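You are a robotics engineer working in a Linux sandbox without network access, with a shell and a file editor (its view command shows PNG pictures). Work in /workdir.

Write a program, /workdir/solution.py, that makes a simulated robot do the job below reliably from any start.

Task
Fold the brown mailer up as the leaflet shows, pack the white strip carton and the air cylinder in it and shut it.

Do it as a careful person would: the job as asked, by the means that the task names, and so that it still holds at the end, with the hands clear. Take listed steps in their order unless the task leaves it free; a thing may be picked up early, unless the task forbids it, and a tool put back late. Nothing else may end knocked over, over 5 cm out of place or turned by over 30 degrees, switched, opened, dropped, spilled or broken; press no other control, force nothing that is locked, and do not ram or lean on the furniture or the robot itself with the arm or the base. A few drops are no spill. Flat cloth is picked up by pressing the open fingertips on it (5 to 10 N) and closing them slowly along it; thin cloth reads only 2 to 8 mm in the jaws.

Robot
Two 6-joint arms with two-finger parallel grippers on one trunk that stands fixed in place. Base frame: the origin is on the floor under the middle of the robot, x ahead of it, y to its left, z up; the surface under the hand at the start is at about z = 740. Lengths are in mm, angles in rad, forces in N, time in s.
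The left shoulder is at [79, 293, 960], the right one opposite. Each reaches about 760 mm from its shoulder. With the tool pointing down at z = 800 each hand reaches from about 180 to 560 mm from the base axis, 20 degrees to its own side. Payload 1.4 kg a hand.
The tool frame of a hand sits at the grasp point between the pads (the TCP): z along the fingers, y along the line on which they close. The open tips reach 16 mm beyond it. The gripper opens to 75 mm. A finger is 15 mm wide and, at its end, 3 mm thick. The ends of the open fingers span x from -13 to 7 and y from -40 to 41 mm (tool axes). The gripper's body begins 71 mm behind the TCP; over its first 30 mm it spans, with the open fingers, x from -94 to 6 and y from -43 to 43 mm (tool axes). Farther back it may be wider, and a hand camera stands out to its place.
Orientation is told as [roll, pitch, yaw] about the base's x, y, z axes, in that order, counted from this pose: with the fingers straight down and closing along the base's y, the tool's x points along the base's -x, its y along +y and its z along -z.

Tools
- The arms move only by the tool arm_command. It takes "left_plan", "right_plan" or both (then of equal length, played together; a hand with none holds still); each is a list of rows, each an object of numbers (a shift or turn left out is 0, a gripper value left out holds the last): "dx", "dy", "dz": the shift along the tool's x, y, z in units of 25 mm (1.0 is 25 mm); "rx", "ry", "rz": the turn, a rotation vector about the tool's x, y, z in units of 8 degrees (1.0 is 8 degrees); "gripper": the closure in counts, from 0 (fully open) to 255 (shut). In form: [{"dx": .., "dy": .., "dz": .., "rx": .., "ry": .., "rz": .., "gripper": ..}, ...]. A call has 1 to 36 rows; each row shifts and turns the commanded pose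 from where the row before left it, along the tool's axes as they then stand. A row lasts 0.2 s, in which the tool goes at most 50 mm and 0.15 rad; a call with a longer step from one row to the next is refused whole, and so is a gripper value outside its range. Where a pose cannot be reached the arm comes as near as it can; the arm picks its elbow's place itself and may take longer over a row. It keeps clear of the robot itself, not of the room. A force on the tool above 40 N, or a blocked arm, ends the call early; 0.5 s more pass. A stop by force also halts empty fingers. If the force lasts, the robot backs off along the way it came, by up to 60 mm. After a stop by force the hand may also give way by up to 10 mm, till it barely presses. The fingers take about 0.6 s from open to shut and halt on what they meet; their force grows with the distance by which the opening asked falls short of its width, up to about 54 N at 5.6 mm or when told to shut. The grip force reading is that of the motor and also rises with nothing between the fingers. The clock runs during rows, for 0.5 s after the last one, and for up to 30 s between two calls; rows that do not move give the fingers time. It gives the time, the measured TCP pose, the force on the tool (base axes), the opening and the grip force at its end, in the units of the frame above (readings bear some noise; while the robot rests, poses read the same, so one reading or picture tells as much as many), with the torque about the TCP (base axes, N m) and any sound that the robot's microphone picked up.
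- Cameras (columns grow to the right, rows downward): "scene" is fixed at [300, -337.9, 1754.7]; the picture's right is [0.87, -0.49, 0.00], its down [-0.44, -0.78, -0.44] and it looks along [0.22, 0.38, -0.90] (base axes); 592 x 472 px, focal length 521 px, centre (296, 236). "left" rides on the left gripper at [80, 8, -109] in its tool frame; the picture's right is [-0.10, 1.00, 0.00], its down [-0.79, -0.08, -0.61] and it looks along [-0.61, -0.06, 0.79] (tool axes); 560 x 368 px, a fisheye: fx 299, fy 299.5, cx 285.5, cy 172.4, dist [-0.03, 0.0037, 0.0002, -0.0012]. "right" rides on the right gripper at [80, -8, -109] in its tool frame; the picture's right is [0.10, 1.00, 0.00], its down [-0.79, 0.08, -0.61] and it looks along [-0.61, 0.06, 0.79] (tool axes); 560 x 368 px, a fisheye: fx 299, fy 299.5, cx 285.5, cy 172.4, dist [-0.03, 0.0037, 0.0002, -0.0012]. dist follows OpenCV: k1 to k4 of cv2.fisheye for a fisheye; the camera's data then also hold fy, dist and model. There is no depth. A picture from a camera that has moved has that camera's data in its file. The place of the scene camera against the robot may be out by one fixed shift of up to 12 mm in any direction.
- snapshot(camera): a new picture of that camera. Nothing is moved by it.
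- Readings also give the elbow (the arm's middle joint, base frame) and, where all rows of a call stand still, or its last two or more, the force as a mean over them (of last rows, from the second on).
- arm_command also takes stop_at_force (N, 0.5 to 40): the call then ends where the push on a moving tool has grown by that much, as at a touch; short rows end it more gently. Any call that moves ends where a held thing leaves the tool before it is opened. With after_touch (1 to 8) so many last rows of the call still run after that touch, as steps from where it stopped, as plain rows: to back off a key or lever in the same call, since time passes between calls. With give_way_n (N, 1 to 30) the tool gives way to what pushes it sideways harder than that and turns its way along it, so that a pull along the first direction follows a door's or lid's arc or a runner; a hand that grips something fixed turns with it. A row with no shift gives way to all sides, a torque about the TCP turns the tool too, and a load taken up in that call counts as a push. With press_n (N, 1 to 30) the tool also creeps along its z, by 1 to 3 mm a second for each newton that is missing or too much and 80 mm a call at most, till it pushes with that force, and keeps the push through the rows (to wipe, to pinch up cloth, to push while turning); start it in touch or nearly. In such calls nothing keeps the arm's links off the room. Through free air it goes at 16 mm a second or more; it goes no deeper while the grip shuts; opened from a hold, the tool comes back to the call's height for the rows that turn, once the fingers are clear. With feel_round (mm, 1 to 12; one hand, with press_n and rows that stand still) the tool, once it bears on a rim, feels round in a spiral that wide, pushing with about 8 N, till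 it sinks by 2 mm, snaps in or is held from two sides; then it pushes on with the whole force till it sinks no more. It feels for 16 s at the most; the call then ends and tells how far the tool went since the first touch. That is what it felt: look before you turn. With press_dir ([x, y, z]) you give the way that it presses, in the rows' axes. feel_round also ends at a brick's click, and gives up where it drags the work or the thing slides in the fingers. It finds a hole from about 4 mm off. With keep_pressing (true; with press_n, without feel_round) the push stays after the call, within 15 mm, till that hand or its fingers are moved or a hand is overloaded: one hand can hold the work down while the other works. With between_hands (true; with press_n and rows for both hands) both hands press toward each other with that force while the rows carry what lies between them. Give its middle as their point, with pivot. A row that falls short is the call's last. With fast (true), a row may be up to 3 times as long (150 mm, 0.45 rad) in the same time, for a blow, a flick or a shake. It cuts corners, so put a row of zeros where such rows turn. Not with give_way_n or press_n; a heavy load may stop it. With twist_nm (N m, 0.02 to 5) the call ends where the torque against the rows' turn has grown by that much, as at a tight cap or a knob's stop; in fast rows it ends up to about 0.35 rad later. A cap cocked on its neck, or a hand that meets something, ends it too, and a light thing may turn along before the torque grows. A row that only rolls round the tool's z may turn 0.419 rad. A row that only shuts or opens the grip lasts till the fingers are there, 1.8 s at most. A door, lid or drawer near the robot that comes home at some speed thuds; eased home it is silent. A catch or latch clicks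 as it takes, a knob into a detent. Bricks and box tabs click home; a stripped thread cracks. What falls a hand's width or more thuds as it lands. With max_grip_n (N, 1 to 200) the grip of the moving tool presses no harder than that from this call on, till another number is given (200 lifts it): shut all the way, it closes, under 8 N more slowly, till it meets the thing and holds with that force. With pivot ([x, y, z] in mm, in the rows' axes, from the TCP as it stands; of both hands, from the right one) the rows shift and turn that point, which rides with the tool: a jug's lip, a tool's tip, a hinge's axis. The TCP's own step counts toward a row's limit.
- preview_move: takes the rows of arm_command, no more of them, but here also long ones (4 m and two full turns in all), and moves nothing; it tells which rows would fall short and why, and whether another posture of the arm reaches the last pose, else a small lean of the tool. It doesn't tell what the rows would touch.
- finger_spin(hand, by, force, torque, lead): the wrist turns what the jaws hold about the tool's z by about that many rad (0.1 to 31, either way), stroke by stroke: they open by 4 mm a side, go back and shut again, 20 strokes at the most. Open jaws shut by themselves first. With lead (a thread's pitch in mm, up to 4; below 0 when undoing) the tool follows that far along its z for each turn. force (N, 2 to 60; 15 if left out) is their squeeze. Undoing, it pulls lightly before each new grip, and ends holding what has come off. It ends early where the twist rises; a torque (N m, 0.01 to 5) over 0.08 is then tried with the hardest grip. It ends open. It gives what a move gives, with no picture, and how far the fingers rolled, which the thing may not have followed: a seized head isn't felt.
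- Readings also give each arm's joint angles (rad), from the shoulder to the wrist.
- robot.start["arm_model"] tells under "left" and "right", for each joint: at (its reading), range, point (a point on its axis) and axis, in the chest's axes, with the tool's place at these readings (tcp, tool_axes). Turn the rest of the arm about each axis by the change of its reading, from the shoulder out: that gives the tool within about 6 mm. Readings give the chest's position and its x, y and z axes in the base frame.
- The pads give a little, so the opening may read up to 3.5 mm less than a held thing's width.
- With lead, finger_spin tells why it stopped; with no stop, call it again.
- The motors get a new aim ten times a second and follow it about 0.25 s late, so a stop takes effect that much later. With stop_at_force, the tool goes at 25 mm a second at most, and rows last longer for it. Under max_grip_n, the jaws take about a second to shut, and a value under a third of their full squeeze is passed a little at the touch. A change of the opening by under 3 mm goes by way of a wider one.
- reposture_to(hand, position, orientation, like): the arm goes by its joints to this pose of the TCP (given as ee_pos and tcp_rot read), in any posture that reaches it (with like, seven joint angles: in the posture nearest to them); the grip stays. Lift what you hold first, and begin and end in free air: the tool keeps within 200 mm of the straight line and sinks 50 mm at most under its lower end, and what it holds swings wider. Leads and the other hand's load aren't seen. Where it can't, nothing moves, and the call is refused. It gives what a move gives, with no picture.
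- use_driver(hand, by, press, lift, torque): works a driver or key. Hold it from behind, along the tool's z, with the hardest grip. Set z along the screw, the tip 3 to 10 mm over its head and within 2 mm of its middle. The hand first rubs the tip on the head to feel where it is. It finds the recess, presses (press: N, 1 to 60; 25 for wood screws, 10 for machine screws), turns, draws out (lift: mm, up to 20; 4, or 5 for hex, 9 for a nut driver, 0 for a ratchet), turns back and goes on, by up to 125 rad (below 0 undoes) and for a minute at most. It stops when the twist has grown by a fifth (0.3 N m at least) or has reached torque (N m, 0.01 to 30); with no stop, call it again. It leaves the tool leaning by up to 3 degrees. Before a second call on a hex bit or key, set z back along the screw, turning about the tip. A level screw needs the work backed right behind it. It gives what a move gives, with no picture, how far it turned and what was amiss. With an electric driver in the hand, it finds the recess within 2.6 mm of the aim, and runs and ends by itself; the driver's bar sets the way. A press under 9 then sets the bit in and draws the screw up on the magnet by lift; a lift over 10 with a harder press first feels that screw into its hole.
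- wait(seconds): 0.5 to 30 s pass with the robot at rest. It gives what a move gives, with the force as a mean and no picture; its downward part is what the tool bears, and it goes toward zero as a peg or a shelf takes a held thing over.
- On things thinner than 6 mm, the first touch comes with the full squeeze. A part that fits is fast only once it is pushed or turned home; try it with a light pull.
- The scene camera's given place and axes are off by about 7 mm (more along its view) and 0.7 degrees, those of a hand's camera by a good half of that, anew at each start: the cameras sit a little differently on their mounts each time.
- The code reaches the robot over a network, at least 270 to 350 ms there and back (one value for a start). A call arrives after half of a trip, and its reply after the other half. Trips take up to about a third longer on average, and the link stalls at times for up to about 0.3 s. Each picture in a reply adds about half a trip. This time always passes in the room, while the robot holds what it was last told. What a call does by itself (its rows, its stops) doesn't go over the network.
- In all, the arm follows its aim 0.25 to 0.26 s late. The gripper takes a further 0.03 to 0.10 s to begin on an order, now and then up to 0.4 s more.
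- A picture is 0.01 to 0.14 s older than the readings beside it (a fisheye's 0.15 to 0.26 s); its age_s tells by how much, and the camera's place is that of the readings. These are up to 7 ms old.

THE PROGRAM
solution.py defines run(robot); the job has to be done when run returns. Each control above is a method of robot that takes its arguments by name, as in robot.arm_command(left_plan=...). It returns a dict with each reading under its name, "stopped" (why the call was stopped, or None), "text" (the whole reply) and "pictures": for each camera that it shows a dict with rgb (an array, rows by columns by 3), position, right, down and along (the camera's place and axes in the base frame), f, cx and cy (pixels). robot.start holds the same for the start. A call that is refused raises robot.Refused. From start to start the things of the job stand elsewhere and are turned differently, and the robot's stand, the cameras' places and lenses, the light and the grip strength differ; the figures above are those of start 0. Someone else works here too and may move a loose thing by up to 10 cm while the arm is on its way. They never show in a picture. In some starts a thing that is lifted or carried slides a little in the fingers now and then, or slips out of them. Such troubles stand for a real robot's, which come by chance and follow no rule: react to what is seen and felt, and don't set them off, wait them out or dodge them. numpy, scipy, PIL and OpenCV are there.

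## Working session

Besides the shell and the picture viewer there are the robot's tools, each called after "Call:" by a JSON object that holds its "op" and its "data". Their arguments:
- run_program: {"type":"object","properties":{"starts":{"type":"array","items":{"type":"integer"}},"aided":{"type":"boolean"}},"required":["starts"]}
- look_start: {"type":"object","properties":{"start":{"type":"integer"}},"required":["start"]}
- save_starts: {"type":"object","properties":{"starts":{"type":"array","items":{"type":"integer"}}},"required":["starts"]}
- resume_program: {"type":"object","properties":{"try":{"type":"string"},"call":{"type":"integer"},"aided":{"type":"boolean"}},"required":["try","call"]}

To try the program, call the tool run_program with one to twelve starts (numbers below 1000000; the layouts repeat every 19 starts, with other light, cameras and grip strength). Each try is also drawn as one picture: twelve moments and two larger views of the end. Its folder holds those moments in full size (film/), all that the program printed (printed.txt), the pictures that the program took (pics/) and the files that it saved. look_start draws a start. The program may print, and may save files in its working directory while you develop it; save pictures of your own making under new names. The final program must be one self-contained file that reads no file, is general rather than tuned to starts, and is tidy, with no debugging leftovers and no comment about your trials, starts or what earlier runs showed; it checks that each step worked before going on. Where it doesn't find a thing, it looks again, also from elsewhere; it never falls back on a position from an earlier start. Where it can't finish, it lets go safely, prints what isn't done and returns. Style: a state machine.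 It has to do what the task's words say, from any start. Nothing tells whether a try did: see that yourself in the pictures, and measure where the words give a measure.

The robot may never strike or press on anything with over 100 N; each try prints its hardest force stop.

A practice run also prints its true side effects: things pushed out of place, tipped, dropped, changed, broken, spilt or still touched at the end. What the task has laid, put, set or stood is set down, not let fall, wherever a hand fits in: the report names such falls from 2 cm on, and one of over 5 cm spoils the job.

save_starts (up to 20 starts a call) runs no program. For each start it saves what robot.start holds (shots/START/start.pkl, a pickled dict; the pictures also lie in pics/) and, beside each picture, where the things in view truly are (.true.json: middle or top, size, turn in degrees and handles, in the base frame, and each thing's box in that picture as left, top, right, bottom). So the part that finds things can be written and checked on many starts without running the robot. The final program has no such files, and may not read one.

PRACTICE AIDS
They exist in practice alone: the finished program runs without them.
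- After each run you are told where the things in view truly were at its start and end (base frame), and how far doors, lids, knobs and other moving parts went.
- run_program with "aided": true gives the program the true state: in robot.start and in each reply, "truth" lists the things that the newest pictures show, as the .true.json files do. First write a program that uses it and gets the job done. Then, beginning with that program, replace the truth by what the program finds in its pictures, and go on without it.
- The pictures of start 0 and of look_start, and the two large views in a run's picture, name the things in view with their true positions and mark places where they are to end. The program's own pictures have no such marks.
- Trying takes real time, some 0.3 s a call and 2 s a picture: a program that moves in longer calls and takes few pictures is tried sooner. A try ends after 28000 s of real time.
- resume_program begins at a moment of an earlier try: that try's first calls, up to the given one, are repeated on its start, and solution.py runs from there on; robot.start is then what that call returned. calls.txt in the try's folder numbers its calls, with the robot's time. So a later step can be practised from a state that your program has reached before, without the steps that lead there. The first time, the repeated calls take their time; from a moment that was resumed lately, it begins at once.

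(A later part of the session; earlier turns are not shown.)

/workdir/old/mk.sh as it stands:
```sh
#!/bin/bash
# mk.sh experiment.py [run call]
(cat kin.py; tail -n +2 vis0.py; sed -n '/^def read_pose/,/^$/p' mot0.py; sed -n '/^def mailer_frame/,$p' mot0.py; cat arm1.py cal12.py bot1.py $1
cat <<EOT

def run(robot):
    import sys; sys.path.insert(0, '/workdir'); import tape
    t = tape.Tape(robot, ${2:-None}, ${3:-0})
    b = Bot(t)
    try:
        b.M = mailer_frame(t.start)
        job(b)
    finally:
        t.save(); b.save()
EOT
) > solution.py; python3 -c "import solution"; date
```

```bash
cd /workdir; ls; wc -l src/*.py; cat mk.sh; cat tr.sh
```

```text
__pycache__
arm1.py
bot1.py
box.py
cal12.py
edit.py
geo.py
kin.py
lib0.py
low.pkl
mk.sh
mont.py
mont2.py
mot0.py
old
p1.py
p2.py
p3.py
p4.py
p5.py
p6.py
ph.py
pics
plan.py
runs
shots
solution.py
src
start0
tape.py
tr.sh
v1.py
vis0.py
  140 src/a_geo.py
  282 src/b_arm.py
   35 src/c_box.py
  321 src/d_see.py
  108 src/dev.py
  648 src/e_job.py
   42 src/over.py
 1576 total
#!/bin/bash
# mk.sh FIRST LAST [run call]   (- for none)
q() { [ "$1" = "-" ] && echo None || echo "'$1'"; }
(cat src/[a-y]_*.py | sed 's/#% //'; cat src/dev.py; [ -f src/over.py ] && cat src/over.py
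echo "FIRST=$(q "$1"); LAST=$(q "$2"); RESUME=${3:+('$3',$4)}${3:+ or }None") > solution.py; python3 -c "import solution"; date
#!/bin/bash
# tr.sh DIR FROM [N] [width]
sed -n "/^== .* $2/,\$p" runs/$1*/trace.txt | head -${3:-60} | cut -c1-${4:-200}
```

```bash
cd /workdir; cat src/a_geo.py src/b_arm.py
```

```text
import itertools
import math
import re

import cv2
import numpy as np
from scipy import ndimage
from scipy.optimize import least_squares

HANDS = ('left', 'right')
OTHER = {'left': 'right', 'right': 'left'}
SIGN = {'left': 1, 'right': -1}
TABLE = 740.0


class Trouble(Exception):
    """A step did not work."""


class Slip(Trouble):
    """A carried thing left the jaws."""


# ---------------------------------------------------------------- geometry

DOWN = np.diag([-1.0, 1.0, -1.0])


def sind(deg):
    return math.sin(math.radians(deg))


def cosd(deg):
    return math.cos(math.radians(deg))


def wrap(deg, period=360):
    return (deg + period / 2) % period - period / 2


def unit(v):
    v = np.asarray(v, float)
    return v / np.linalg.norm(v)


def rot(v):
    return cv2.Rodrigues(np.asarray(v, float).reshape(3, 1))[0]


def rotvec(R):
    w = np.array([R[2, 1] - R[1, 2], R[0, 2] - R[2, 0], R[1, 0] - R[0, 1]]) / 2
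    s, c = np.linalg.norm(w), (np.trace(R) - 1) / 2
    if s < 1e-6:
        return w if c > 0 else cv2.Rodrigues(np.ascontiguousarray(R))[0].ravel()
    return w * math.atan2(s, c) / s


def rx(deg):
    return rot([math.radians(deg), 0, 0])


def ry(deg):
    return rot([0, math.radians(deg), 0])


def rz(deg):
    return rot([0, 0, math.radians(deg)])


def pose(p=(0, 0, 0), R=None):
    T = np.eye(4)
    T[:3, 3] = p
    if R is not None:
        T[:3, :3] = R
    return T


def on_table(x, y, yaw):
    return pose((x, y, TABLE), rz(yaw))


def yaw_of(T):
    return math.degrees(math.atan2(T[1, 0], T[0, 0]))


def inv(T):
    return pose(-T[:3, :3].T @ T[:3, 3], T[:3, :3].T)


def apply(T, P):
    return np.asarray(P, float) @ T[:3, :3].T + T[:3, 3]


def twist(v):
    return pose(v[:3], rot(v[3:6]))


def about(point, axis, deg):
    p = np.asarray(point, float)
    R = rot(math.radians(deg) * unit(axis))
    return pose(p - R @ p, R)


def blend(A, B, s):
    return pose(A[:3, 3] + s * (B[:3, 3] - A[:3, 3]), A[:3, :3] @ rot(s * rotvec(A[:3, :3].T @ B[:3, :3])))


def gap(A, B):
    return np.linalg.norm(A[:3, 3] - B[:3, 3]), np.linalg.norm(rotvec(A[:3, :3].T @ B[:3, :3]))


def aim(heading=0, tilt=0, roll=0):
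    """A hand's orientation: turned by heading, the fingers swung forward by tilt and to the left by roll."""
    return rz(heading) @ ry(-tilt) @ rx(roll) @ DOWN


def lean(deg, heading=0, tilt=0, back=0):
    """The same, with the hand then leant back toward -x and out toward +y."""
    return rx(-deg) @ ry(-back) @ aim(heading, tilt)


def lens(picture, P):
    """Pixels of points given in the camera's own axes."""
    x, y, z = P[..., 0], P[..., 1], P[..., 2]
    if picture.get('model') == 'fisheye':
        r = np.hypot(x, y)
        a, k = np.arctan2(r, z), picture['dist']
        s = a * (1 + a * a * (k[0] + a * a * (k[1] + a * a * (k[2] + a * a * k[3])))) / np.maximum(r, 1e-9)
        return np.stack([picture['cx'] + picture['f'] * x * s, picture['cy'] + picture['fy'] * y * s], -1)
    return np.stack([picture['cx'] + picture['f'] * x / z, picture['cy'] + picture['f'] * y / z], -1)


def cam_pose(picture):
    u, _, vt = np.linalg.svd(np.array([picture['right'], picture['down'], picture['along']]).T)
    return pose(picture['position'], u @ vt)


def read_pose(reading, hand):
    a = reading[hand + '_tcp_rot']
    return pose(reading[hand + '_ee_pos'], rot([0, 0, a[2]]) @ rot([0, a[1], 0]) @ rot([a[0], 0, 0]) @ DOWN)
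# ---------------------------------------------------------------- the arms

JOINTS = [0, 1, 3, 4, 5, 6]
TIP = np.array([0, 0, 16.0])
OPEN = 75.0
EASY_JOINTS = np.array([0, .5, 1.5, 1.1, 1.57, 0])
HAND_CORNERS = [(x, y, z) for x, ys, z in ((96, 18, -117), (-94, 44, -56), (6, 44, -82), (-45, 30, -190)) for y in (ys, -ys)]
SHOULDERS = 172                # how far forward the robot's shoulder beam comes, with a margin
GIVE = 1 / np.array([80, 80, 80, 10, 10, 10.0]) + [.001, .001, .001, .009, .009, .009]    # rad per N m
LINK_WEIGHTS = np.array([1.47, .98, .47, .4, .7])[:, None] * [0, 0, -9.81e-3]
# An arm's errors: joint offsets, the camera's mount, the arm's mount and the sag of each joint.
ERROR_MEAN = np.r_[np.zeros(18), np.radians([0, .07, .05, .4, 0, 0])]
ERROR_SIGMA = np.r_[.02, .02, .02, .08, .04, .08, 3, 3, 7, .006, .006, .006, 20, 20, 10, .012, .012, .003,
                    np.radians([.01, .04, .06, .15, .15, .1])]


class Chain:
    """Kinematics of one arm, in the base frame."""

    def __init__(self, model, chest):
        self.q0 = np.array(model['at'])[JOINTS]
        self.lo, self.hi = np.array(model['range'])[JOINTS].T
        self.points = np.array(model['point'])[JOINTS] + chest
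        self.axes = np.array([unit(model['axis'][j]) for j in JOINTS])
        u, _, vt = np.linalg.svd(np.array(model['tool_axes']).T)
        self.tool = pose(np.array(model['tcp']) + chest, u @ vt)

    def frames(self, q):
        R, t = np.eye(3), np.zeros(3)
        points, axes = [], []
        for p, a, d in zip(self.points, self.axes, q - self.q0):
            points.append(R @ p + t)
            axes.append(R @ a)
            S = rot(a * d)
            t = t + R @ (p - S @ p)
            R = R @ S
        return pose(t, R) @ self.tool, np.array(points), np.array(axes)

    def fk(self, q):
        return self.frames(q)[0]

    def ik(self, T, at, q, lo, hi):
        """Joint angles for a pose, and what is left over (mm, rad). At a joint's end the point `at` counts most."""
        q, goal = np.clip(q, lo, hi), apply(T, at)
        for _ in range(40):
            F, points, axes = self.frames(q)
            P = apply(F, at)
            e = np.r_[goal - P, 40 * rotvec(T[:3, :3] @ F[:3, :3].T)]
            J = np.vstack([np.cross(axes, P - points).T, 40 * axes.T])
            for _ in range(3):
                d = np.linalg.solve(J.T @ J + 10 * np.eye(6), J.T @ e)
                stuck = (q <= lo) & (d < 0) | (q >= hi) & (d > 0)
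                if not stuck.any():
                    break
                J[:, stuck] = 0
            if np.abs(d).max() < 5e-5:
                break
            q = np.clip(q + d * min(1.0, 0.3 / np.abs(d).max()), lo, hi)
        return q, (np.linalg.norm(e[:3]), np.linalg.norm(e[3:]) / 40)


class Model:
    """Where a hand and its camera truly are for given joint readings."""

    def __init__(self, start, hand):
        self.chain = Chain(start['arm_model'][hand], np.array(start['chest position']))
        self.lens = inv(read_pose(start, hand)) @ cam_pose(start['pictures'][hand])
        self.root = pose(self.chain.points[0])
        self.error = ERROR_MEAN.copy()

    def load(self, q):
        F, points, axes = self.chain.frames(q)
        centres = np.vstack([(points[1:5] + points[2:6]) / 2, apply(F, [-35, 0, -85])])
        return np.array([np.cross(centres[max(j - 1, 0):] - points[j], LINK_WEIGHTS[max(j - 1, 0):]).sum(0) @ axes[j]
                         for j in range(6)])

    def mount(self, e):
        return self.root @ twist(e[12:18]) @ inv(self.root)

    def tool(self, q, e=None, load=None):
        e = self.error if e is None else e
        load = self.load(q) if load is None else load
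        return self.mount(e) @ self.chain.fk(q + e[:6] + e[18:] * load)

    def camera(self, e=None):
        return self.lens @ twist((self.error if e is None else e)[6:12])

    def solve(self, way, q):
        """Joint readings that truly bring the hand to the way, and by how much they miss it (mm, rad)."""
        c, e = self.chain, self.error
        shift = e[:6] + e[18:] * self.load(q)
        q, miss = c.ik(inv(self.mount(e)) @ way.T, way.at, q + shift, c.lo + shift + .03, c.hi + shift - .03)
        return q - e[:6] - e[18:] * self.load(q - shift), miss

    def command(self, way, q):
        """The pose to ask for so that the soft arm comes to the way and pushes there as it says."""
        q, miss = self.solve(way, q)
        F, points, axes = self.chain.frames(q)
        torque = np.cross(axes, apply(F, way.at) - points) @ way.push / 1000
        return q, self.chain.fk(q + torque * GIVE), miss


class Way:
    """A hand's pose, told by the place P of its point `at`, with the push of that point and the jaws' width."""

    def __init__(self, P, R, at=TIP, push=(0, 0, 0), width=None):
        self.P, self.at, self.push = (np.array(v, float) for v in (P, at, push))
        self.R, self.width = R, width

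    @property
    def T(self):
        return pose(self.P - self.R @ self.at, self.R)

    def but(self, **changes):
        return Way(**{**self.__dict__, **changes})

    def shifted(self, x=0, y=0, z=0):
        return self.but(P=self.P + (x, y, z))

    def moved(self, X):
        return Way(apply(X, self.P), X[:3, :3] @ self.R, self.at, X[:3, :3] @ self.push, self.width)

    def sided(self, hand):
        """The way itself for the left hand, its mirror image for the right."""
        S = np.diag([1.0, SIGN[hand], 1])
        return Way(S @ self.P, S @ self.R @ S, S @ self.at, S @ self.push, self.width)

    def toward(self, other, s):
        at = self.at + s * (other.at - self.at)
        a, b = apply(self.T, at), apply(other.T, at)
        return Way(a + s * (b - a), self.R @ rot(s * rotvec(self.R.T @ other.R)), at,
                   self.push + s * (other.push - self.push), other.width)


class Arms:
    """Moves the hands through ways given in the base frame."""

    def __init__(self, robot):
        self.robot, self.reading = robot, robot.start
        self.model = {h: Model(robot.start, h) for h in HANDS}
        self.way, self.q, self.asked = {}, {}, {}
        for h in HANDS:
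            self.sync(h)

    def joints(self, hand):
        return np.array(self.reading[hand + '_joint angles'])[JOINTS]

    def tool(self, hand):
        return self.model[hand].tool(self.joints(hand))

    def width(self, hand):
        return self.reading[hand + '_width']

    def lag(self, hand):
        """How far the hand's point is from where it was sent."""
        way = self.way[hand]
        return way.P - apply(self.tool(hand), way.at)

    def sync(self, hand):
        T = self.tool(hand)
        self.way[hand], self.q[hand] = Way(apply(T, TIP), T[:3, :3]), self.joints(hand)
        self.asked[hand] = read_pose(self.reading, hand)

    def span(self, hand, P):
        """The distance of points from the arm's upright first axis."""
        return np.linalg.norm((P - self.model[hand].root[:3, 3])[..., :2], axis=-1)

    def stance(self, hand, P, heading=None):
        """A hand's easy orientation at P: upright when near, leaning toward its shoulder when far."""
        out = P - self.model[hand].root[:3, 3]
        bearing = math.degrees(math.atan2(out[1], out[0]))
        tilt = np.clip((self.span(hand, P) - 410) / 4, 0, 50)
        return rz(bearing) @ ry(-tilt) @ aim(-bearing / 2 if heading is None else heading - bearing)

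    def reaches(self, hand, way, margin=0):
        """Whether the hand gets there with some travel left in each joint, and clear of the robot's shoulders."""
        model = self.model[hand]
        q, miss = model.solve(way, EASY_JOINTS)
        spare = np.minimum(q - model.chain.lo, model.chain.hi - q).min()
        return miss[0] < 1 and miss[1] < .01 and spare > .12 and apply(way.T, HAND_CORNERS)[:, 0].min() > SHOULDERS + margin

    def rows(self, paths, step, turn):
        """For each hand the (way, joints, pose to ask for) of every row; the hands take each leg together."""
        rows = {h: [(self.way[h], self.q[h], self.asked[h])] for h in paths}
        for k in range(max(map(len, paths.values()))):
            legs = {h: (rows[h][-1][0], path[min(k, len(path) - 1)]) for h, path in paths.items()}
            count = 1
            for h, (a, b) in legs.items():
                far, angle = gap(rows[h][-1][2], self.model[h].command(b, rows[h][-1][1])[1])
                count = max(count, np.linalg.norm(apply(a.T, b.at) - b.P) / step, gap(a.T, b.T)[1] / turn,
                            far / 42, angle / .13, np.linalg.norm(a.push - b.push) / 4)
            count = math.ceil(count - 1e-6)
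            for i in range(count):
                ends, parts = {}, 1
                for h, (a, b) in legs.items():
                    way = a.toward(b, (i + 1) / count)
                    q, asked, miss = self.model[h].command(way, rows[h][-1][1])
                    self.missed(h, miss)
                    far, angle = gap(rows[h][-1][2], asked)
                    ends[h], parts = (way, q, rows[h][-1][2], asked), max(parts, int(max(far / 49, angle / .148)) + 1)
                for h, (way, q, before, asked) in ends.items():
                    rows[h] += [(way, q, blend(before, asked, (j + 1) / parts)) for j in range(parts)]
        return {h: r[1:] for h, r in rows.items()}

    def missed(self, hand, miss):
        if miss[0] > 15 or miss[1] > .5:
            raise Trouble(f'a pose is out of the {hand} arm\'s reach')

    def go(self, paths, step=35, turn=0.12, rest=0, retries=3, keep=False, **options):
        """Takes hands through their ways. With keep, a held thing that leaves the jaws ends the move."""
        rows = {h: r + r[-1:] * rest for h, r in self.rows(paths, step, turn).items()}
        while all(rows.values()):
            before = {h: [self.asked[h]] + [row[2] for row in r] for h, r in rows.items()}
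            self.reading = self.robot.arm_command(**{h + '_plan': [self.row(h, *row) for row in r[:36]] for h, r in rows.items()}, **options)
            if self.reading['stopped']:
                rest_of = self.recover(rows, retries, keep)
                return self.go(rest_of, step, turn, rest, retries - 1, keep, **options)
            done = 36
            for key, text in self.reading.items():
                if 'out of reach' in key:
                    done = self.fell_short(key.split()[0], text, before)
            rows = {h: r[done:] for h, r in rows.items()}

    def fell_short(self, hand, text, asked):
        """A row that fell short ends its call. A little is let pass; gives the number of rows that ran."""
        done = int(re.search(r'row (\d+)', text)[1])
        short = [float(v) for v in re.search(r'short by ([\d.]+) mm and ([\d.]+)', text).groups()]
        self.asked.update({h: poses[done] for h, poses in asked.items()})
        row = gap(asked[hand][done - 1], asked[hand][done])
        self.asked[hand] = blend(asked[hand][done], asked[hand][done - 1], min(1, max(short[0] / (row[0] + 1), short[1] / (row[1] + .02))))
        if short[0] > 25 or short[1] > .2:
            for h in asked:
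                self.sync(h)
            raise Trouble(f'a pose is out of the {hand} arm\'s reach ({text})')
        return done

    def recover(self, rows, retries, keep):
        """After a stop both hands have let up. One that pinned the work presses again. Gives the ways that are left."""
        why = self.reading['stopped']
        number, let_go = re.search(r'row (\d+)', why), 'left the tool' in why
        pressing = {h: way for h, way in self.way.items() if h not in rows and way.push[2] < -10}
        for h in HANDS:
            self.sync(h)
        if let_go and keep:
            raise Slip('a thing slipped out of the jaws')
        if not (retries and (let_go or any(f'({h} hand)' in why for h in pressing))):
            raise Trouble(f'a move was cut short ({why})')
        if pressing:
            self.go({h: [way.but(push=(0, 0, 0)), way] for h, way in pressing.items()}, step=6, retries=0)
        done = int(number[1]) if number else 36
        return {h: [row[0] for row in r[min(max(done - 2, 0), len(r) - 1):]] for h, r in rows.items()}

    def travel(self, hand, way, **how):
        """Goes straight to a way, turning the hand the way round that its wrist allows."""
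        model, here = self.model[hand], self.way[hand].but(push=(0, 0, 0))
        roll = model.solve(way, EASY_JOINTS)[0][5] - self.q[hand][5]
        half = here.toward(way, .5)
        options = [half, half.but(R=half.R @ rz(180))]
        self.go({hand: [min(options, key=lambda w: abs(model.solve(w, self.q[hand])[0][5] - self.q[hand][5] - roll / 2)), way]}, **how)

    def row(self, hand, way, q, asked):
        D = inv(self.asked[hand]) @ asked
        v = np.r_[D[:3, 3] / 25, rotvec(D[:3, :3]) / math.radians(8)]
        row = dict(zip(('dx', 'dy', 'dz', 'rx', 'ry', 'rz'), v.round(5).tolist()))
        if way.width is not None:
            row['gripper'] = round(255 * (1 - way.width / OPEN))
        self.way[hand], self.q[hand], self.asked[hand] = way, q, asked
        return row

    def anchor(self):
        """Sets the commanded poses anew, as they creep over many relative steps. The hands must be in free air."""
        for h in HANDS:
            R = self.asked[h][:3, :3] @ DOWN
            angles = [math.atan2(R[2, 1], R[2, 2]), -math.asin(R[2, 0]), math.atan2(R[1, 0], R[0, 0])]
            try:
                self.reading = self.robot.reposture_to(hand=h, position=self.asked[h][:3, 3].tolist(), orientation=angles,
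                                                       like=self.reading[h + '_joint angles'])
            except self.robot.Refused:
                pass

    def wait(self, seconds):
        self.reading = self.robot.wait(seconds=seconds)
```

```bash
cd /workdir; cat src/c_box.py src/d_see.py
```

```text
# ---------------------------------------------------------------- the mailer

# The mailer in its own frame: origin under the middle of the base, x toward the lid, y to the left.
CARD = 2.6
ITEMS = {'carton': (150, 45, 20), 'cylinder': (113, 32, 19)}
ITEM_HAND = {'carton': 'right', 'cylinder': 'left'}
def mirrored(points):
    return [(x, -y) for x, y in reversed(points)]
def band(x0, x1, y):
    return [(x0, -y), (x1, -y), (x1, y), (x0, y)]
def make_panels():
    """name: (parent, a point of the crease, its axis, outline), all as the blank lies flat."""
    P = {'base': (None, (0, 0), (0, 0), band(-59, 59, 103.4)),
         'front': ('base', (-59, 0), (0, 1), band(-121.5, -59, 100)),
         'back': ('base', (59, 0), (0, -1), band(59, 122, 100)),
         'lid': ('back', (122, 0), (0, -1), band(122, 237, 92)),
         'flap': ('lid', (237, 0), (0, -1), [(237, -88), (275, -88), (288, -83), (293, -70), (293, 70), (288, 83), (275, 88), (237, 88)])}
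    ear = [(62, 100), (119, 100), (119, 132), (106, 155), (65, 155), (62, 152)]
    left = {'front ear': ('front', 100, [(-x, y) for x, y in reversed(ear)]),
            'back ear': ('back', 100, ear),
            'outer': ('base', 103.4, [(-59, 103.4), (59, 103.4), (59, 166.4), (-59, 166.4)]),
            'top': ('{} outer', 166.4, [(-54, 166.4), (54, 166.4), (54, 173.2), (-54, 173.2)]),
            'inner': ('{} top', 173.2, [(-54, 173.2), (54, 173.2), (54, 234.7), (-54, 234.7)]),
            'wing': ('lid', 92, [(126, 92), (229, 92), (211, 145), (174, 145), (156, 135), (140, 122), (129, 106)])}
    for side, s in (('left', 1), ('right', -1)):
        for name, (parent, y, outline) in left.items():
            P[f'{side} {name}'] = (parent.format(side), (0, s * y), (s, 0), outline if s > 0 else mirrored(outline))
    return P
PANELS = make_panels()
def panel_poses(angles):
    T = {'base': np.eye(4)}
    for name, (parent, point, axis, _) in PANELS.items():
        if parent:
            T[name] = T[parent] @ about((*point, CARD / 2), (*axis, 0), angles.get(name, 0))
    return T


# ---------------------------------------------------------------- the pictures

DESK = np.array([(x, y, TABLE) for x, y in [(260, -330), (420, -330), (570, -330), (570, 0), (570, 380), (420, 380), (260, 380), (260, 0)]])
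FINGER_ENDS = np.array([[6, 39.3, 15.5], [6, -39.3, 15.5]])
HAND_BALLS = [(0, 38, 10, 12), (0, -38, 10, 12), (-15, 40, -22, 30), (-15, -40, -22, 30), (-15, 25, -65, 38), (-15, -25, -65, 38), (-68, 25, -65, 42),
              (-68, -25, -65, 42), (-45, 0, -120, 42), (-45, 0, -170, 42), (5, 0, -120, 16), (30, 0, -120, 16), (55, 0, -120, 16), (83, 0, -118, 27)]
# What is printed on each item's top: its size, its blue patches and its dark patches (x0, x1, y0, y1, depth of shade).
PRINTS = {'carton': ((148, 42), [(-75, -52, -23, 23, 1)],
                     [(-75, -52, -23, 23, .3), (-44, 67, 4, 14, .8), (-44, 26, -13, -7, .3), (35, 64, -17, -3, .8)]),
          'cylinder': ((90, 30), [(-33, -25, -4, 4, 1), (25, 33, -4, 4, 1)],
                       [(-46, 46, -16, 16, .2), (-20, 20, -7, 7, 0), (-17, 17, -4, 4, .35), (-46, -38, -16, 16, 1), (38, 46, -16, 16, 1)])}


def make_rims(step=6):
    """Points along the outline of each panel as the blank lies flat: panel number, place and outward normal."""
    rims = []
    for k, (_, _, _, outline) in enumerate(PANELS.values()):
        corners = np.c_[outline, np.zeros(len(outline))]
        for a, b in zip(corners, np.roll(corners, -1, axis=0)):
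            count = round(np.linalg.norm(b - a) / step)
            rims += [(k, a + (b - a) * (i + .5) / count, np.cross(unit(b - a), (0, 0, 1))) for i in range(count) if count > 1]
    return [np.array(column) for column in zip(*rims)]


RIM_PANEL, RIM_POINT, RIM_NORMAL = make_rims()


def placed(box, angles, panels, points):
    """Where points of the flat blank come to be, each on its panel."""
    T = (box @ np.array(list(panel_poses(angles).values())))[panels]
    return np.einsum('nij,nj->ni', T[:, :3, :3], points) + T[:, :3, 3]


def sample(image, uv):
    uv = uv.astype(np.float32)
    return cv2.remap(image, uv[..., 0], uv[..., 1], cv2.INTER_LINEAR)


def likeness(image, pattern, least):
    """Normalised correlation at each place, in which a contrast below `least` counts for little."""
    pattern = pattern - pattern.mean()
    mean = cv2.blur(image, pattern.shape[::-1])
    spread = np.maximum(cv2.blur(image * image, pattern.shape[::-1]) - mean * mean, 0) + least ** 2
    return np.maximum(cv2.filter2D(image, -1, pattern), 0) / np.sqrt(spread * pattern.size * (pattern ** 2).sum())


def paint(size, patches, grain):
    x, y = np.meshgrid(*[(np.arange(4 * n) + .5 - 2 * n) * grain / 4 for n in 2 * (np.array(size) / grain / 2).astype(int) + 1])
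    image = np.zeros(x.shape, np.float32)
    for x0, x1, y0, y1, shade in patches:
        image[(x0 < x) & (x < x1) & (y0 < y) & (y < y1)] = shade
    return cv2.resize(cv2.GaussianBlur(image, (0, 0), 6 / grain), None, fx=.25, fy=.25, interpolation=cv2.INTER_AREA)


class View:
    """A picture with its camera's pose. `card` is 1 where card shows, -1 where none does and 0 where that can't be told."""

    def __init__(self, picture, T, limbs):
        self.picture, self.T, self.shape = picture, T, picture['rgb'].shape[:2]
        hidden = np.zeros(self.shape, np.uint8)
        for *centre, radius in limbs:
            P = apply(inv(T), centre)
            if P[2] > 1.5 * radius:
                cv2.circle(hidden, lens(picture, P).astype(int).tolist(), int(picture['f'] * (radius + 6) / P[2]), 1, -1)
        self.free = hidden == 0
        rgb = picture['rgb'].astype(np.float32) + 1
        desk = rgb[(self.fill([self.pixels(DESK)]) > 0) & self.free]
        desk = desk if len(desk) > 5000 else rgb.reshape(-1, 3)
        desk = desk[desk[:, 0] > .6 * np.percentile(desk[:, 0], 85)]
        warmth = np.log(desk[:, 0] / desk[:, 2])
        self.rgb = rgb / np.median(desk[warmth < np.percentile(warmth, 10) + .12], axis=0).astype(np.float32) + .04
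        self.warmth = np.log(self.rgb[..., 0] / self.rgb[..., 2])
        card = np.clip((cv2.GaussianBlur(self.warmth, (0, 0), .7) - .2) / .12, -1, 1)
        self.card = card * (self.free & np.where(card > 0, self.rgb[..., 0] > .2, self.rgb.max(-1) > .5))

    def pixels(self, P):
        return lens(self.picture, apply(inv(self.T), P))

    def fill(self, polygons):
        mask = np.zeros(self.shape, np.uint8)
        for uv in polygons:
            cv2.fillPoly(mask, [np.clip(uv * 16, -1e5, 1e5).astype(np.int32)], 1, shift=4)
        return mask

    def cover(self, box, angles):
        """The mailer's silhouette."""
        uv = self.pixels(placed(box, angles, OUTLINE_PANEL, OUTLINE_POINT))
        return self.fill(np.split(uv, np.flatnonzero(np.diff(OUTLINE_PANEL)) + 1))

    def rim(self, box, angles):
        """The points that make up the silhouette: their panels, places, pixels and outward normals in the picture."""
        at = lambda shift: self.pixels(placed(box, angles, RIM_PANEL, RIM_POINT + shift))
        uv = at(0)
        normal = (at(np.cross(RIM_NORMAL, (0, 0, 1))) - uv) @ [[0, -1], [1, 0]]
        normal *= (np.sign(((at(RIM_NORMAL) - uv) * normal).sum(1)) / (np.linalg.norm(normal, axis=1) + 1e-9))[:, None]
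        face = (((at((0, 0, CARD)) - uv) * normal).sum(1) > 0)[:, None] * np.array([0, 0, CARD])
        uv = at(face)
        covered = sample(self.cover(box, angles), uv[:, None] + normal[:, None] * np.array([-4, 2.5, 5])[:, None])
        keep = (covered == (1, 0, 0)).all(1)
        return RIM_PANEL[keep], (RIM_POINT + face)[keep], uv[keep], normal[keep]

    def edges(self, box, angles, reach):
        """The same, with the pixels at which the card is seen to end, up to `reach` pixels away."""
        panels, points, uv, normal = self.rim(box, angles)
        if not len(uv):
            return panels, points, uv, normal
        steps = np.arange(-reach - 4, reach + 4.1, .5)
        line = uv[:, None] + normal[:, None] * steps[:, None]
        card, blue = sample(self.card, line), sample(np.ascontiguousarray(self.rgb[..., 2]), line)
        drop = ndimage.correlate1d(card, np.r_[np.ones(6), 0, -np.ones(6)] / 12)[:, 8:-8]
        i, j = np.arange(len(uv)), (drop - .1 * np.abs(steps[8:-8]) / reach).argmax(1) + 8
        rise = np.maximum(np.diff(blue[i[:, None], j[:, None] + np.arange(-5, 6)]), 0) ** 2
        found = uv + normal * (steps[j] + rise @ np.arange(-2.25, 2.3, .5) / (rise.sum(1) + 1e-9))[:, None]
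        keep = (card[i, j - 5] > .5) & (card[i, j + 5] < -.5) & (blue[i, j + 5] > 1.15 * blue[i, j - 5])
        return panels[keep], points[keep], found[keep], normal[keep]

    def search(self, layers, score, centre, reach, yaws, grain):
        """The pose on a level plane, near the centre, at which the score of the turned top view is highest."""
        half = int((reach + 80) / grain)
        steps = np.arange(-2 * half, 2 * half + 1) * grain / 2
        uv = self.pixels(np.dstack([*np.meshgrid(steps, steps), np.zeros((len(steps),) * 2)]) + centre)
        tops = [cv2.GaussianBlur(sample(layer.astype(np.float32), uv), (0, 0), .8) for layer in layers]
        near = np.hypot(*np.meshgrid(steps[::2], steps[::2])) < reach
        best = []
        for yaw in yaws:
            turn = 2 * rz(yaw)[:2, :2]
            warp = np.c_[turn, 2 * half - turn @ (half, half)]
            scores = near * score(*[cv2.warpAffine(top, warp, near.shape, flags=cv2.WARP_INVERSE_MAP | cv2.INTER_LINEAR) for top in tops])
            _, value, _, at = cv2.minMaxLoc(scores)
            best.append((value, *(centre + rz(yaw) @ np.r_[np.subtract(at, half), 0] * grain)[:2], yaw))
        value, x, y, yaw = max(best)
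        return value, on_table(x, y, yaw)

    def find_blank(self, grain=6):
        """The flat blank's rough pose, or None."""
        shape = np.zeros((91, 111), np.uint8)
        for _, _, _, outline in PANELS.values():
            cv2.fillPoly(shape, [(16 * (np.array(outline) / grain + (55, 45))).astype(np.int32)], 1, shift=4)
        pattern = 2 * shape.astype(np.float32) - cv2.dilate(shape, np.ones((9, 9)))
        score = lambda card: cv2.filter2D(card, -1, pattern / np.abs(pattern).sum(), borderType=cv2.BORDER_CONSTANT)
        value, T = self.search([self.card], score, (380, 0, TABLE), 480, range(0, 360, 4), grain)
        return T if value > .55 else None

    def find_item(self, name, near, reach, level=0):
        """How well the item's print is matched near a point of the table, and at which pose."""
        size, blue, dark = PRINTS[name]
        layers = [np.clip(-self.warmth - .08, 0, .6) * self.free, np.clip(1.2 - self.rgb[..., 2], 0, 1) * self.free]
        def best(centre, reach, yaws, grain):
            patterns = [paint(size, patches, grain) for patches in (blue, dark)]
            score = lambda a, b: np.sqrt(likeness(a, patterns[0], .03) * likeness(b, patterns[1], .05))
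            return self.search(layers, score, (*centre[:2], TABLE + level + ITEMS[name][2]), reach, yaws, grain)
        T = best(near, reach, range(0, 360, 10), 3)[1]
        return best(T[:3, 3], 8, yaw_of(T) + np.arange(-7.5, 7.6, 1.5), 1.25)

    def bare(self):
        """Where the picture shows bare table."""
        light = cv2.GaussianBlur(self.rgb.mean(-1), (0, 0), 1)
        rough = cv2.morphologyEx(light, cv2.MORPH_GRADIENT, np.ones((3, 3)))
        return ndimage.median_filter(self.free & (light > .6) & (rough < .07) & (cv2.blur(np.ptp(self.rgb, axis=-1), (3, 3)) < .12), 3)

    def finger_end(self, uv):
        """The pixel at which the dark finger ends that is expected near uv, or None."""
        x0, y0, zoom = int(uv[0]) - 28, int(uv[1]) - 24, 4
        grey = cv2.resize(self.rgb[y0:y0 + 60, x0:x0 + 56].max(-1), None, fx=zoom, fy=zoom, interpolation=cv2.INTER_CUBIC)
        dark, light = np.percentile(grey[-8 * zoom:], 10), np.percentile(grey[:30 * zoom], 20)
        for _ in range(2):
            blobs = ndimage.label(grey < (dark + light) / 2)[0]
            if light < 1.5 * dark + .08 or not blobs[-1].any():
                return None
            ys, xs = np.nonzero(blobs == np.bincount(blobs[-1][blobs[-1] > 0]).argmax())
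            top, xs = ys.min(), xs[ys < ys.min() + 3 * zoom]
            if top < 5 * zoom or np.ptp(xs) > 10 * zoom:
                return None
            light = np.median(grey[top - 4 * zoom:top - 2 * zoom, max(0, int(xs.mean()) - 3 * zoom):int(xs.mean()) + 3 * zoom])
        return np.array([x0 + (xs.mean() + .5) / zoom - .5, y0 + top / zoom - .5])


def make_outlines(step=30):
    points = [(k, (*p, CARD / 2)) for k, (_, _, _, outline) in enumerate(PANELS.values()) for a, b in zip(outline, outline[1:] + outline[:1])
              for p in np.linspace(a, b, math.ceil(math.dist(a, b) / step), endpoint=False)]
    return [np.array(column) for column in zip(*points)]


OUTLINE_PANEL, OUTLINE_POINT = make_outlines()


def settle(views, state, size, coarse=True):
    """Fits the mailer to the views. state(u) is its pose and its angles, where u is expected to lie within about 1 of zero.

    Gives u, its covariance, and the share of the visible outline that the picture bears out.
    """
    u = np.zeros(size)
    if coarse:
        def overlap(v):
            return sum((view.card * view.cover(*state(v))).sum() for view in views) - 15 * v @ v
        best = overlap(u)
        for step in (1, .5, .25, .12):
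            for _ in range(6):
                before = best
                for change in np.vstack([np.eye(size), -np.eye(size)]) * step:
                    value = overlap(u + change)
                    if value > best:
                        best, u = value, u + change
                if best == before:
                    break
    for reach in (10, 6, 4, 3):
        found = [(view, *view.edges(*state(u), reach)) for view in views]
        def misfit(v):
            box, angles = state(v)
            return np.concatenate([((view.pixels(placed(box, angles, panels, points)) - uv) * normal).sum(1)
                                   for view, panels, points, uv, normal in found])
        for _ in range(3):
            r = misfit(u)
            J = np.array([misfit(u + d) - r for d in 1e-3 * np.eye(size)]).T / 1e-3
            weight = .5 / (1 + (r / (reach / 4)) ** 2)
            covariance = np.linalg.inv(J.T * weight @ J + np.eye(size))
            u = u - covariance @ (J.T * weight @ r + u)
    visible = sum((np.abs(sample(view.card, (uv + 3 * normal)[None])) > .5).sum() for view in views
                  for _, _, uv, normal in [view.rim(*state(u))] if len(uv))
    return u, covariance, (np.abs(r) < 1.5).sum() / max(visible, 30)


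def sighting(view, box):
    """The flat blank's pose in the camera's axes and a square root of its weight, or None if it shows too little."""
    _, _, uv, normal = view.rim(box, {})
    if len(uv) < 40:
        return None
    card, centre = cv2.GaussianBlur(view.card, (0, 0), 3), np.array(view.shape[::-1]) / 2
    shifts = np.array([(x, y) for x in range(-54, 55, 3) for y in range(-54, 55, 3)])
    options = []
    for roll in range(-9, 10, 3):
        inside, outside = [centre + (uv + d * normal - centre) @ rz(roll)[:2, :2].T + shifts[:, None] for d in (-5, 5)]
        scores = (sample(card, inside) - sample(card, outside)).sum(1)
        options.append((scores.max(), roll, *shifts[scores.argmax()] / view.picture['f']))
    _, roll, right, down = max(options)
    X = pose(R=rot([-down, right, 0]) @ rz(roll)) @ inv(view.T) @ box
    sigma = np.array([20, 20, 20, .08, .08, .08])
    u, covariance, share = settle([view], lambda u: (view.T @ twist(u * sigma) @ X, {}), 6, coarse=False)
    covariance = covariance * np.outer(sigma, sigma) + np.diag([.5, .5, .5, .002, .002, .002]) ** 2
    return (twist(u * sigma) @ X, np.linalg.cholesky(np.linalg.inv(covariance)).T) if share > .6 else None


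class Eyes:
    """Takes pictures and finds out where the cameras and hands truly are."""

    def __init__(self, arms):
        self.arms = arms
        self.scene = cam_pose(arms.robot.start['pictures']['scene'])
        self.clutter = self.room = False
        self.wide = None

    def note_room(self, room):
        """Adds pixels of the scene camera that show the table, or the flat things of the job."""
        self.room = self.room | room
        self.wide = cv2.distanceTransform(np.uint8(self.room), cv2.DIST_L2, 3)

    def clear(self, P, margin=0):
        """Whether the scene camera has seen past these points, and so many pixels round them."""
        return sample(self.wide, lens(self.arms.robot.start['pictures']['scene'], apply(inv(self.scene), P))[None])[0] > margin + .5

    def risk(self, way):
        """How much of a hand would be low over the table where something may stand."""
        P = apply(way.T, [np.add(ball[:3], ball[3] * d) for ball in HAND_BALLS for d in np.vstack([np.eye(3), -np.eye(3)])])
        return (np.clip(TABLE + 110 - P[:, 2], 0, 50) / 50) @ ~self.clear(P, 5)

    def limbs(self, hand):
        """Balls that cover an arm."""
        points = self.arms.model[hand].chain.frames(self.arms.joints(hand))[1]
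        balls = [(*P, radius) for k, radius in ((1, 55), (2, 62), (3, 62), (4, 55)) for P in np.linspace(points[k], points[k + 1], 9)]
        return balls + [(*apply(self.arms.tool(hand), ball[:3]), ball[3]) for ball in HAND_BALLS]

    def look(self, camera):
        picture = self.arms.robot.snapshot(camera=camera)['pictures'][camera]
        limbs = [ball for h in HANDS if h != camera for ball in self.limbs(h)]
        if camera in HANDS:
            return View(picture, self.arms.tool(camera) @ self.arms.model[camera].camera(), limbs)
        view = View(picture, self.scene, limbs)
        view.card[self.clutter] = 0
        return view

    def calibrate(self, box, scene, shots):
        """Fits the errors of arms and cameras to views of the flat blank, (hand, joints, view) each. Gives the blank's pose."""
        models, given = self.arms.model, cam_pose(scene.picture)
        ends = {}
        for h in HANDS:
            views = [view for hand, _, view in shots if hand == h]
            for k, uv in enumerate(lens(views[0].picture, apply(inv(models[h].lens), FINGER_ENDS))):
                found = [end for view in views for end in [view.finger_end(uv)] if end is not None]
                if found:
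                    ends[h, k] = views[0].picture, np.median(found, axis=0)
        def unpack(u):
            errors = {h: ERROR_MEAN + ERROR_SIGMA * u[9 + 24 * k:33 + 24 * k] for k, h in enumerate(HANDS)}
            return box @ pose((50 * u[0], 50 * u[1], 0), rz(5 * u[2])), given @ twist(u[3:9] * [8, 8, 14, .012, .012, .012]), errors
        def misfit(u):
            blank, camera, errors = unpack(u)
            parts = [u] + [3 * (lens(picture, apply(inv(models[h].camera(errors[h])), FINGER_ENDS[k])) - uv) for (h, k), (picture, uv) in ends.items()]
            for h, q, load, (X, weight) in seen:
                E = inv(models[h].tool(q, errors[h], load) @ models[h].camera(errors[h]) if h else camera) @ blank @ inv(X)
                parts.append(weight @ np.r_[E[:3, 3], rotvec(E[:3, :3])])
            return np.concatenate(parts)
        u = np.zeros(57)
        for _ in range(2):
            seen = [(h, q, h and models[h].load(q), found) for h, q, view in [(None, None, scene)] + shots
                    for found in [sighting(view, unpack(u)[0])] if found]
            fit = least_squares(misfit, u, loss='soft_l1', f_scale=2, ftol=1e-3)
            u = fit.x
            blank, scene.T, errors = unpack(u)
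            for h, q, view in shots:
                view.T = models[h].tool(q, errors[h]) @ models[h].camera(errors[h])
        counts = [sum(s[0] == h for s in seen) for h in (None, *HANDS)]
        #% print('calibrate', counts, len(ends), 'cost %.0f' % fit.cost, 'prior %.0f' % (u @ u), 'worst %.1f' % np.abs(fit.fun[57:]).max())
        if counts[0] < 1 or min(counts[1:]) < 4 or fit.cost > 150:
            return None
        self.scene = scene.T
        self.clutter = cv2.dilate(((scene.card > 0) > cv2.dilate(scene.cover(blank, {}), np.ones((9, 9)))).astype(np.uint8), np.ones((5, 5))) > 0
        for h in HANDS:
            models[h].error = errors[h]
            self.arms.sync(h)
        return blank
```

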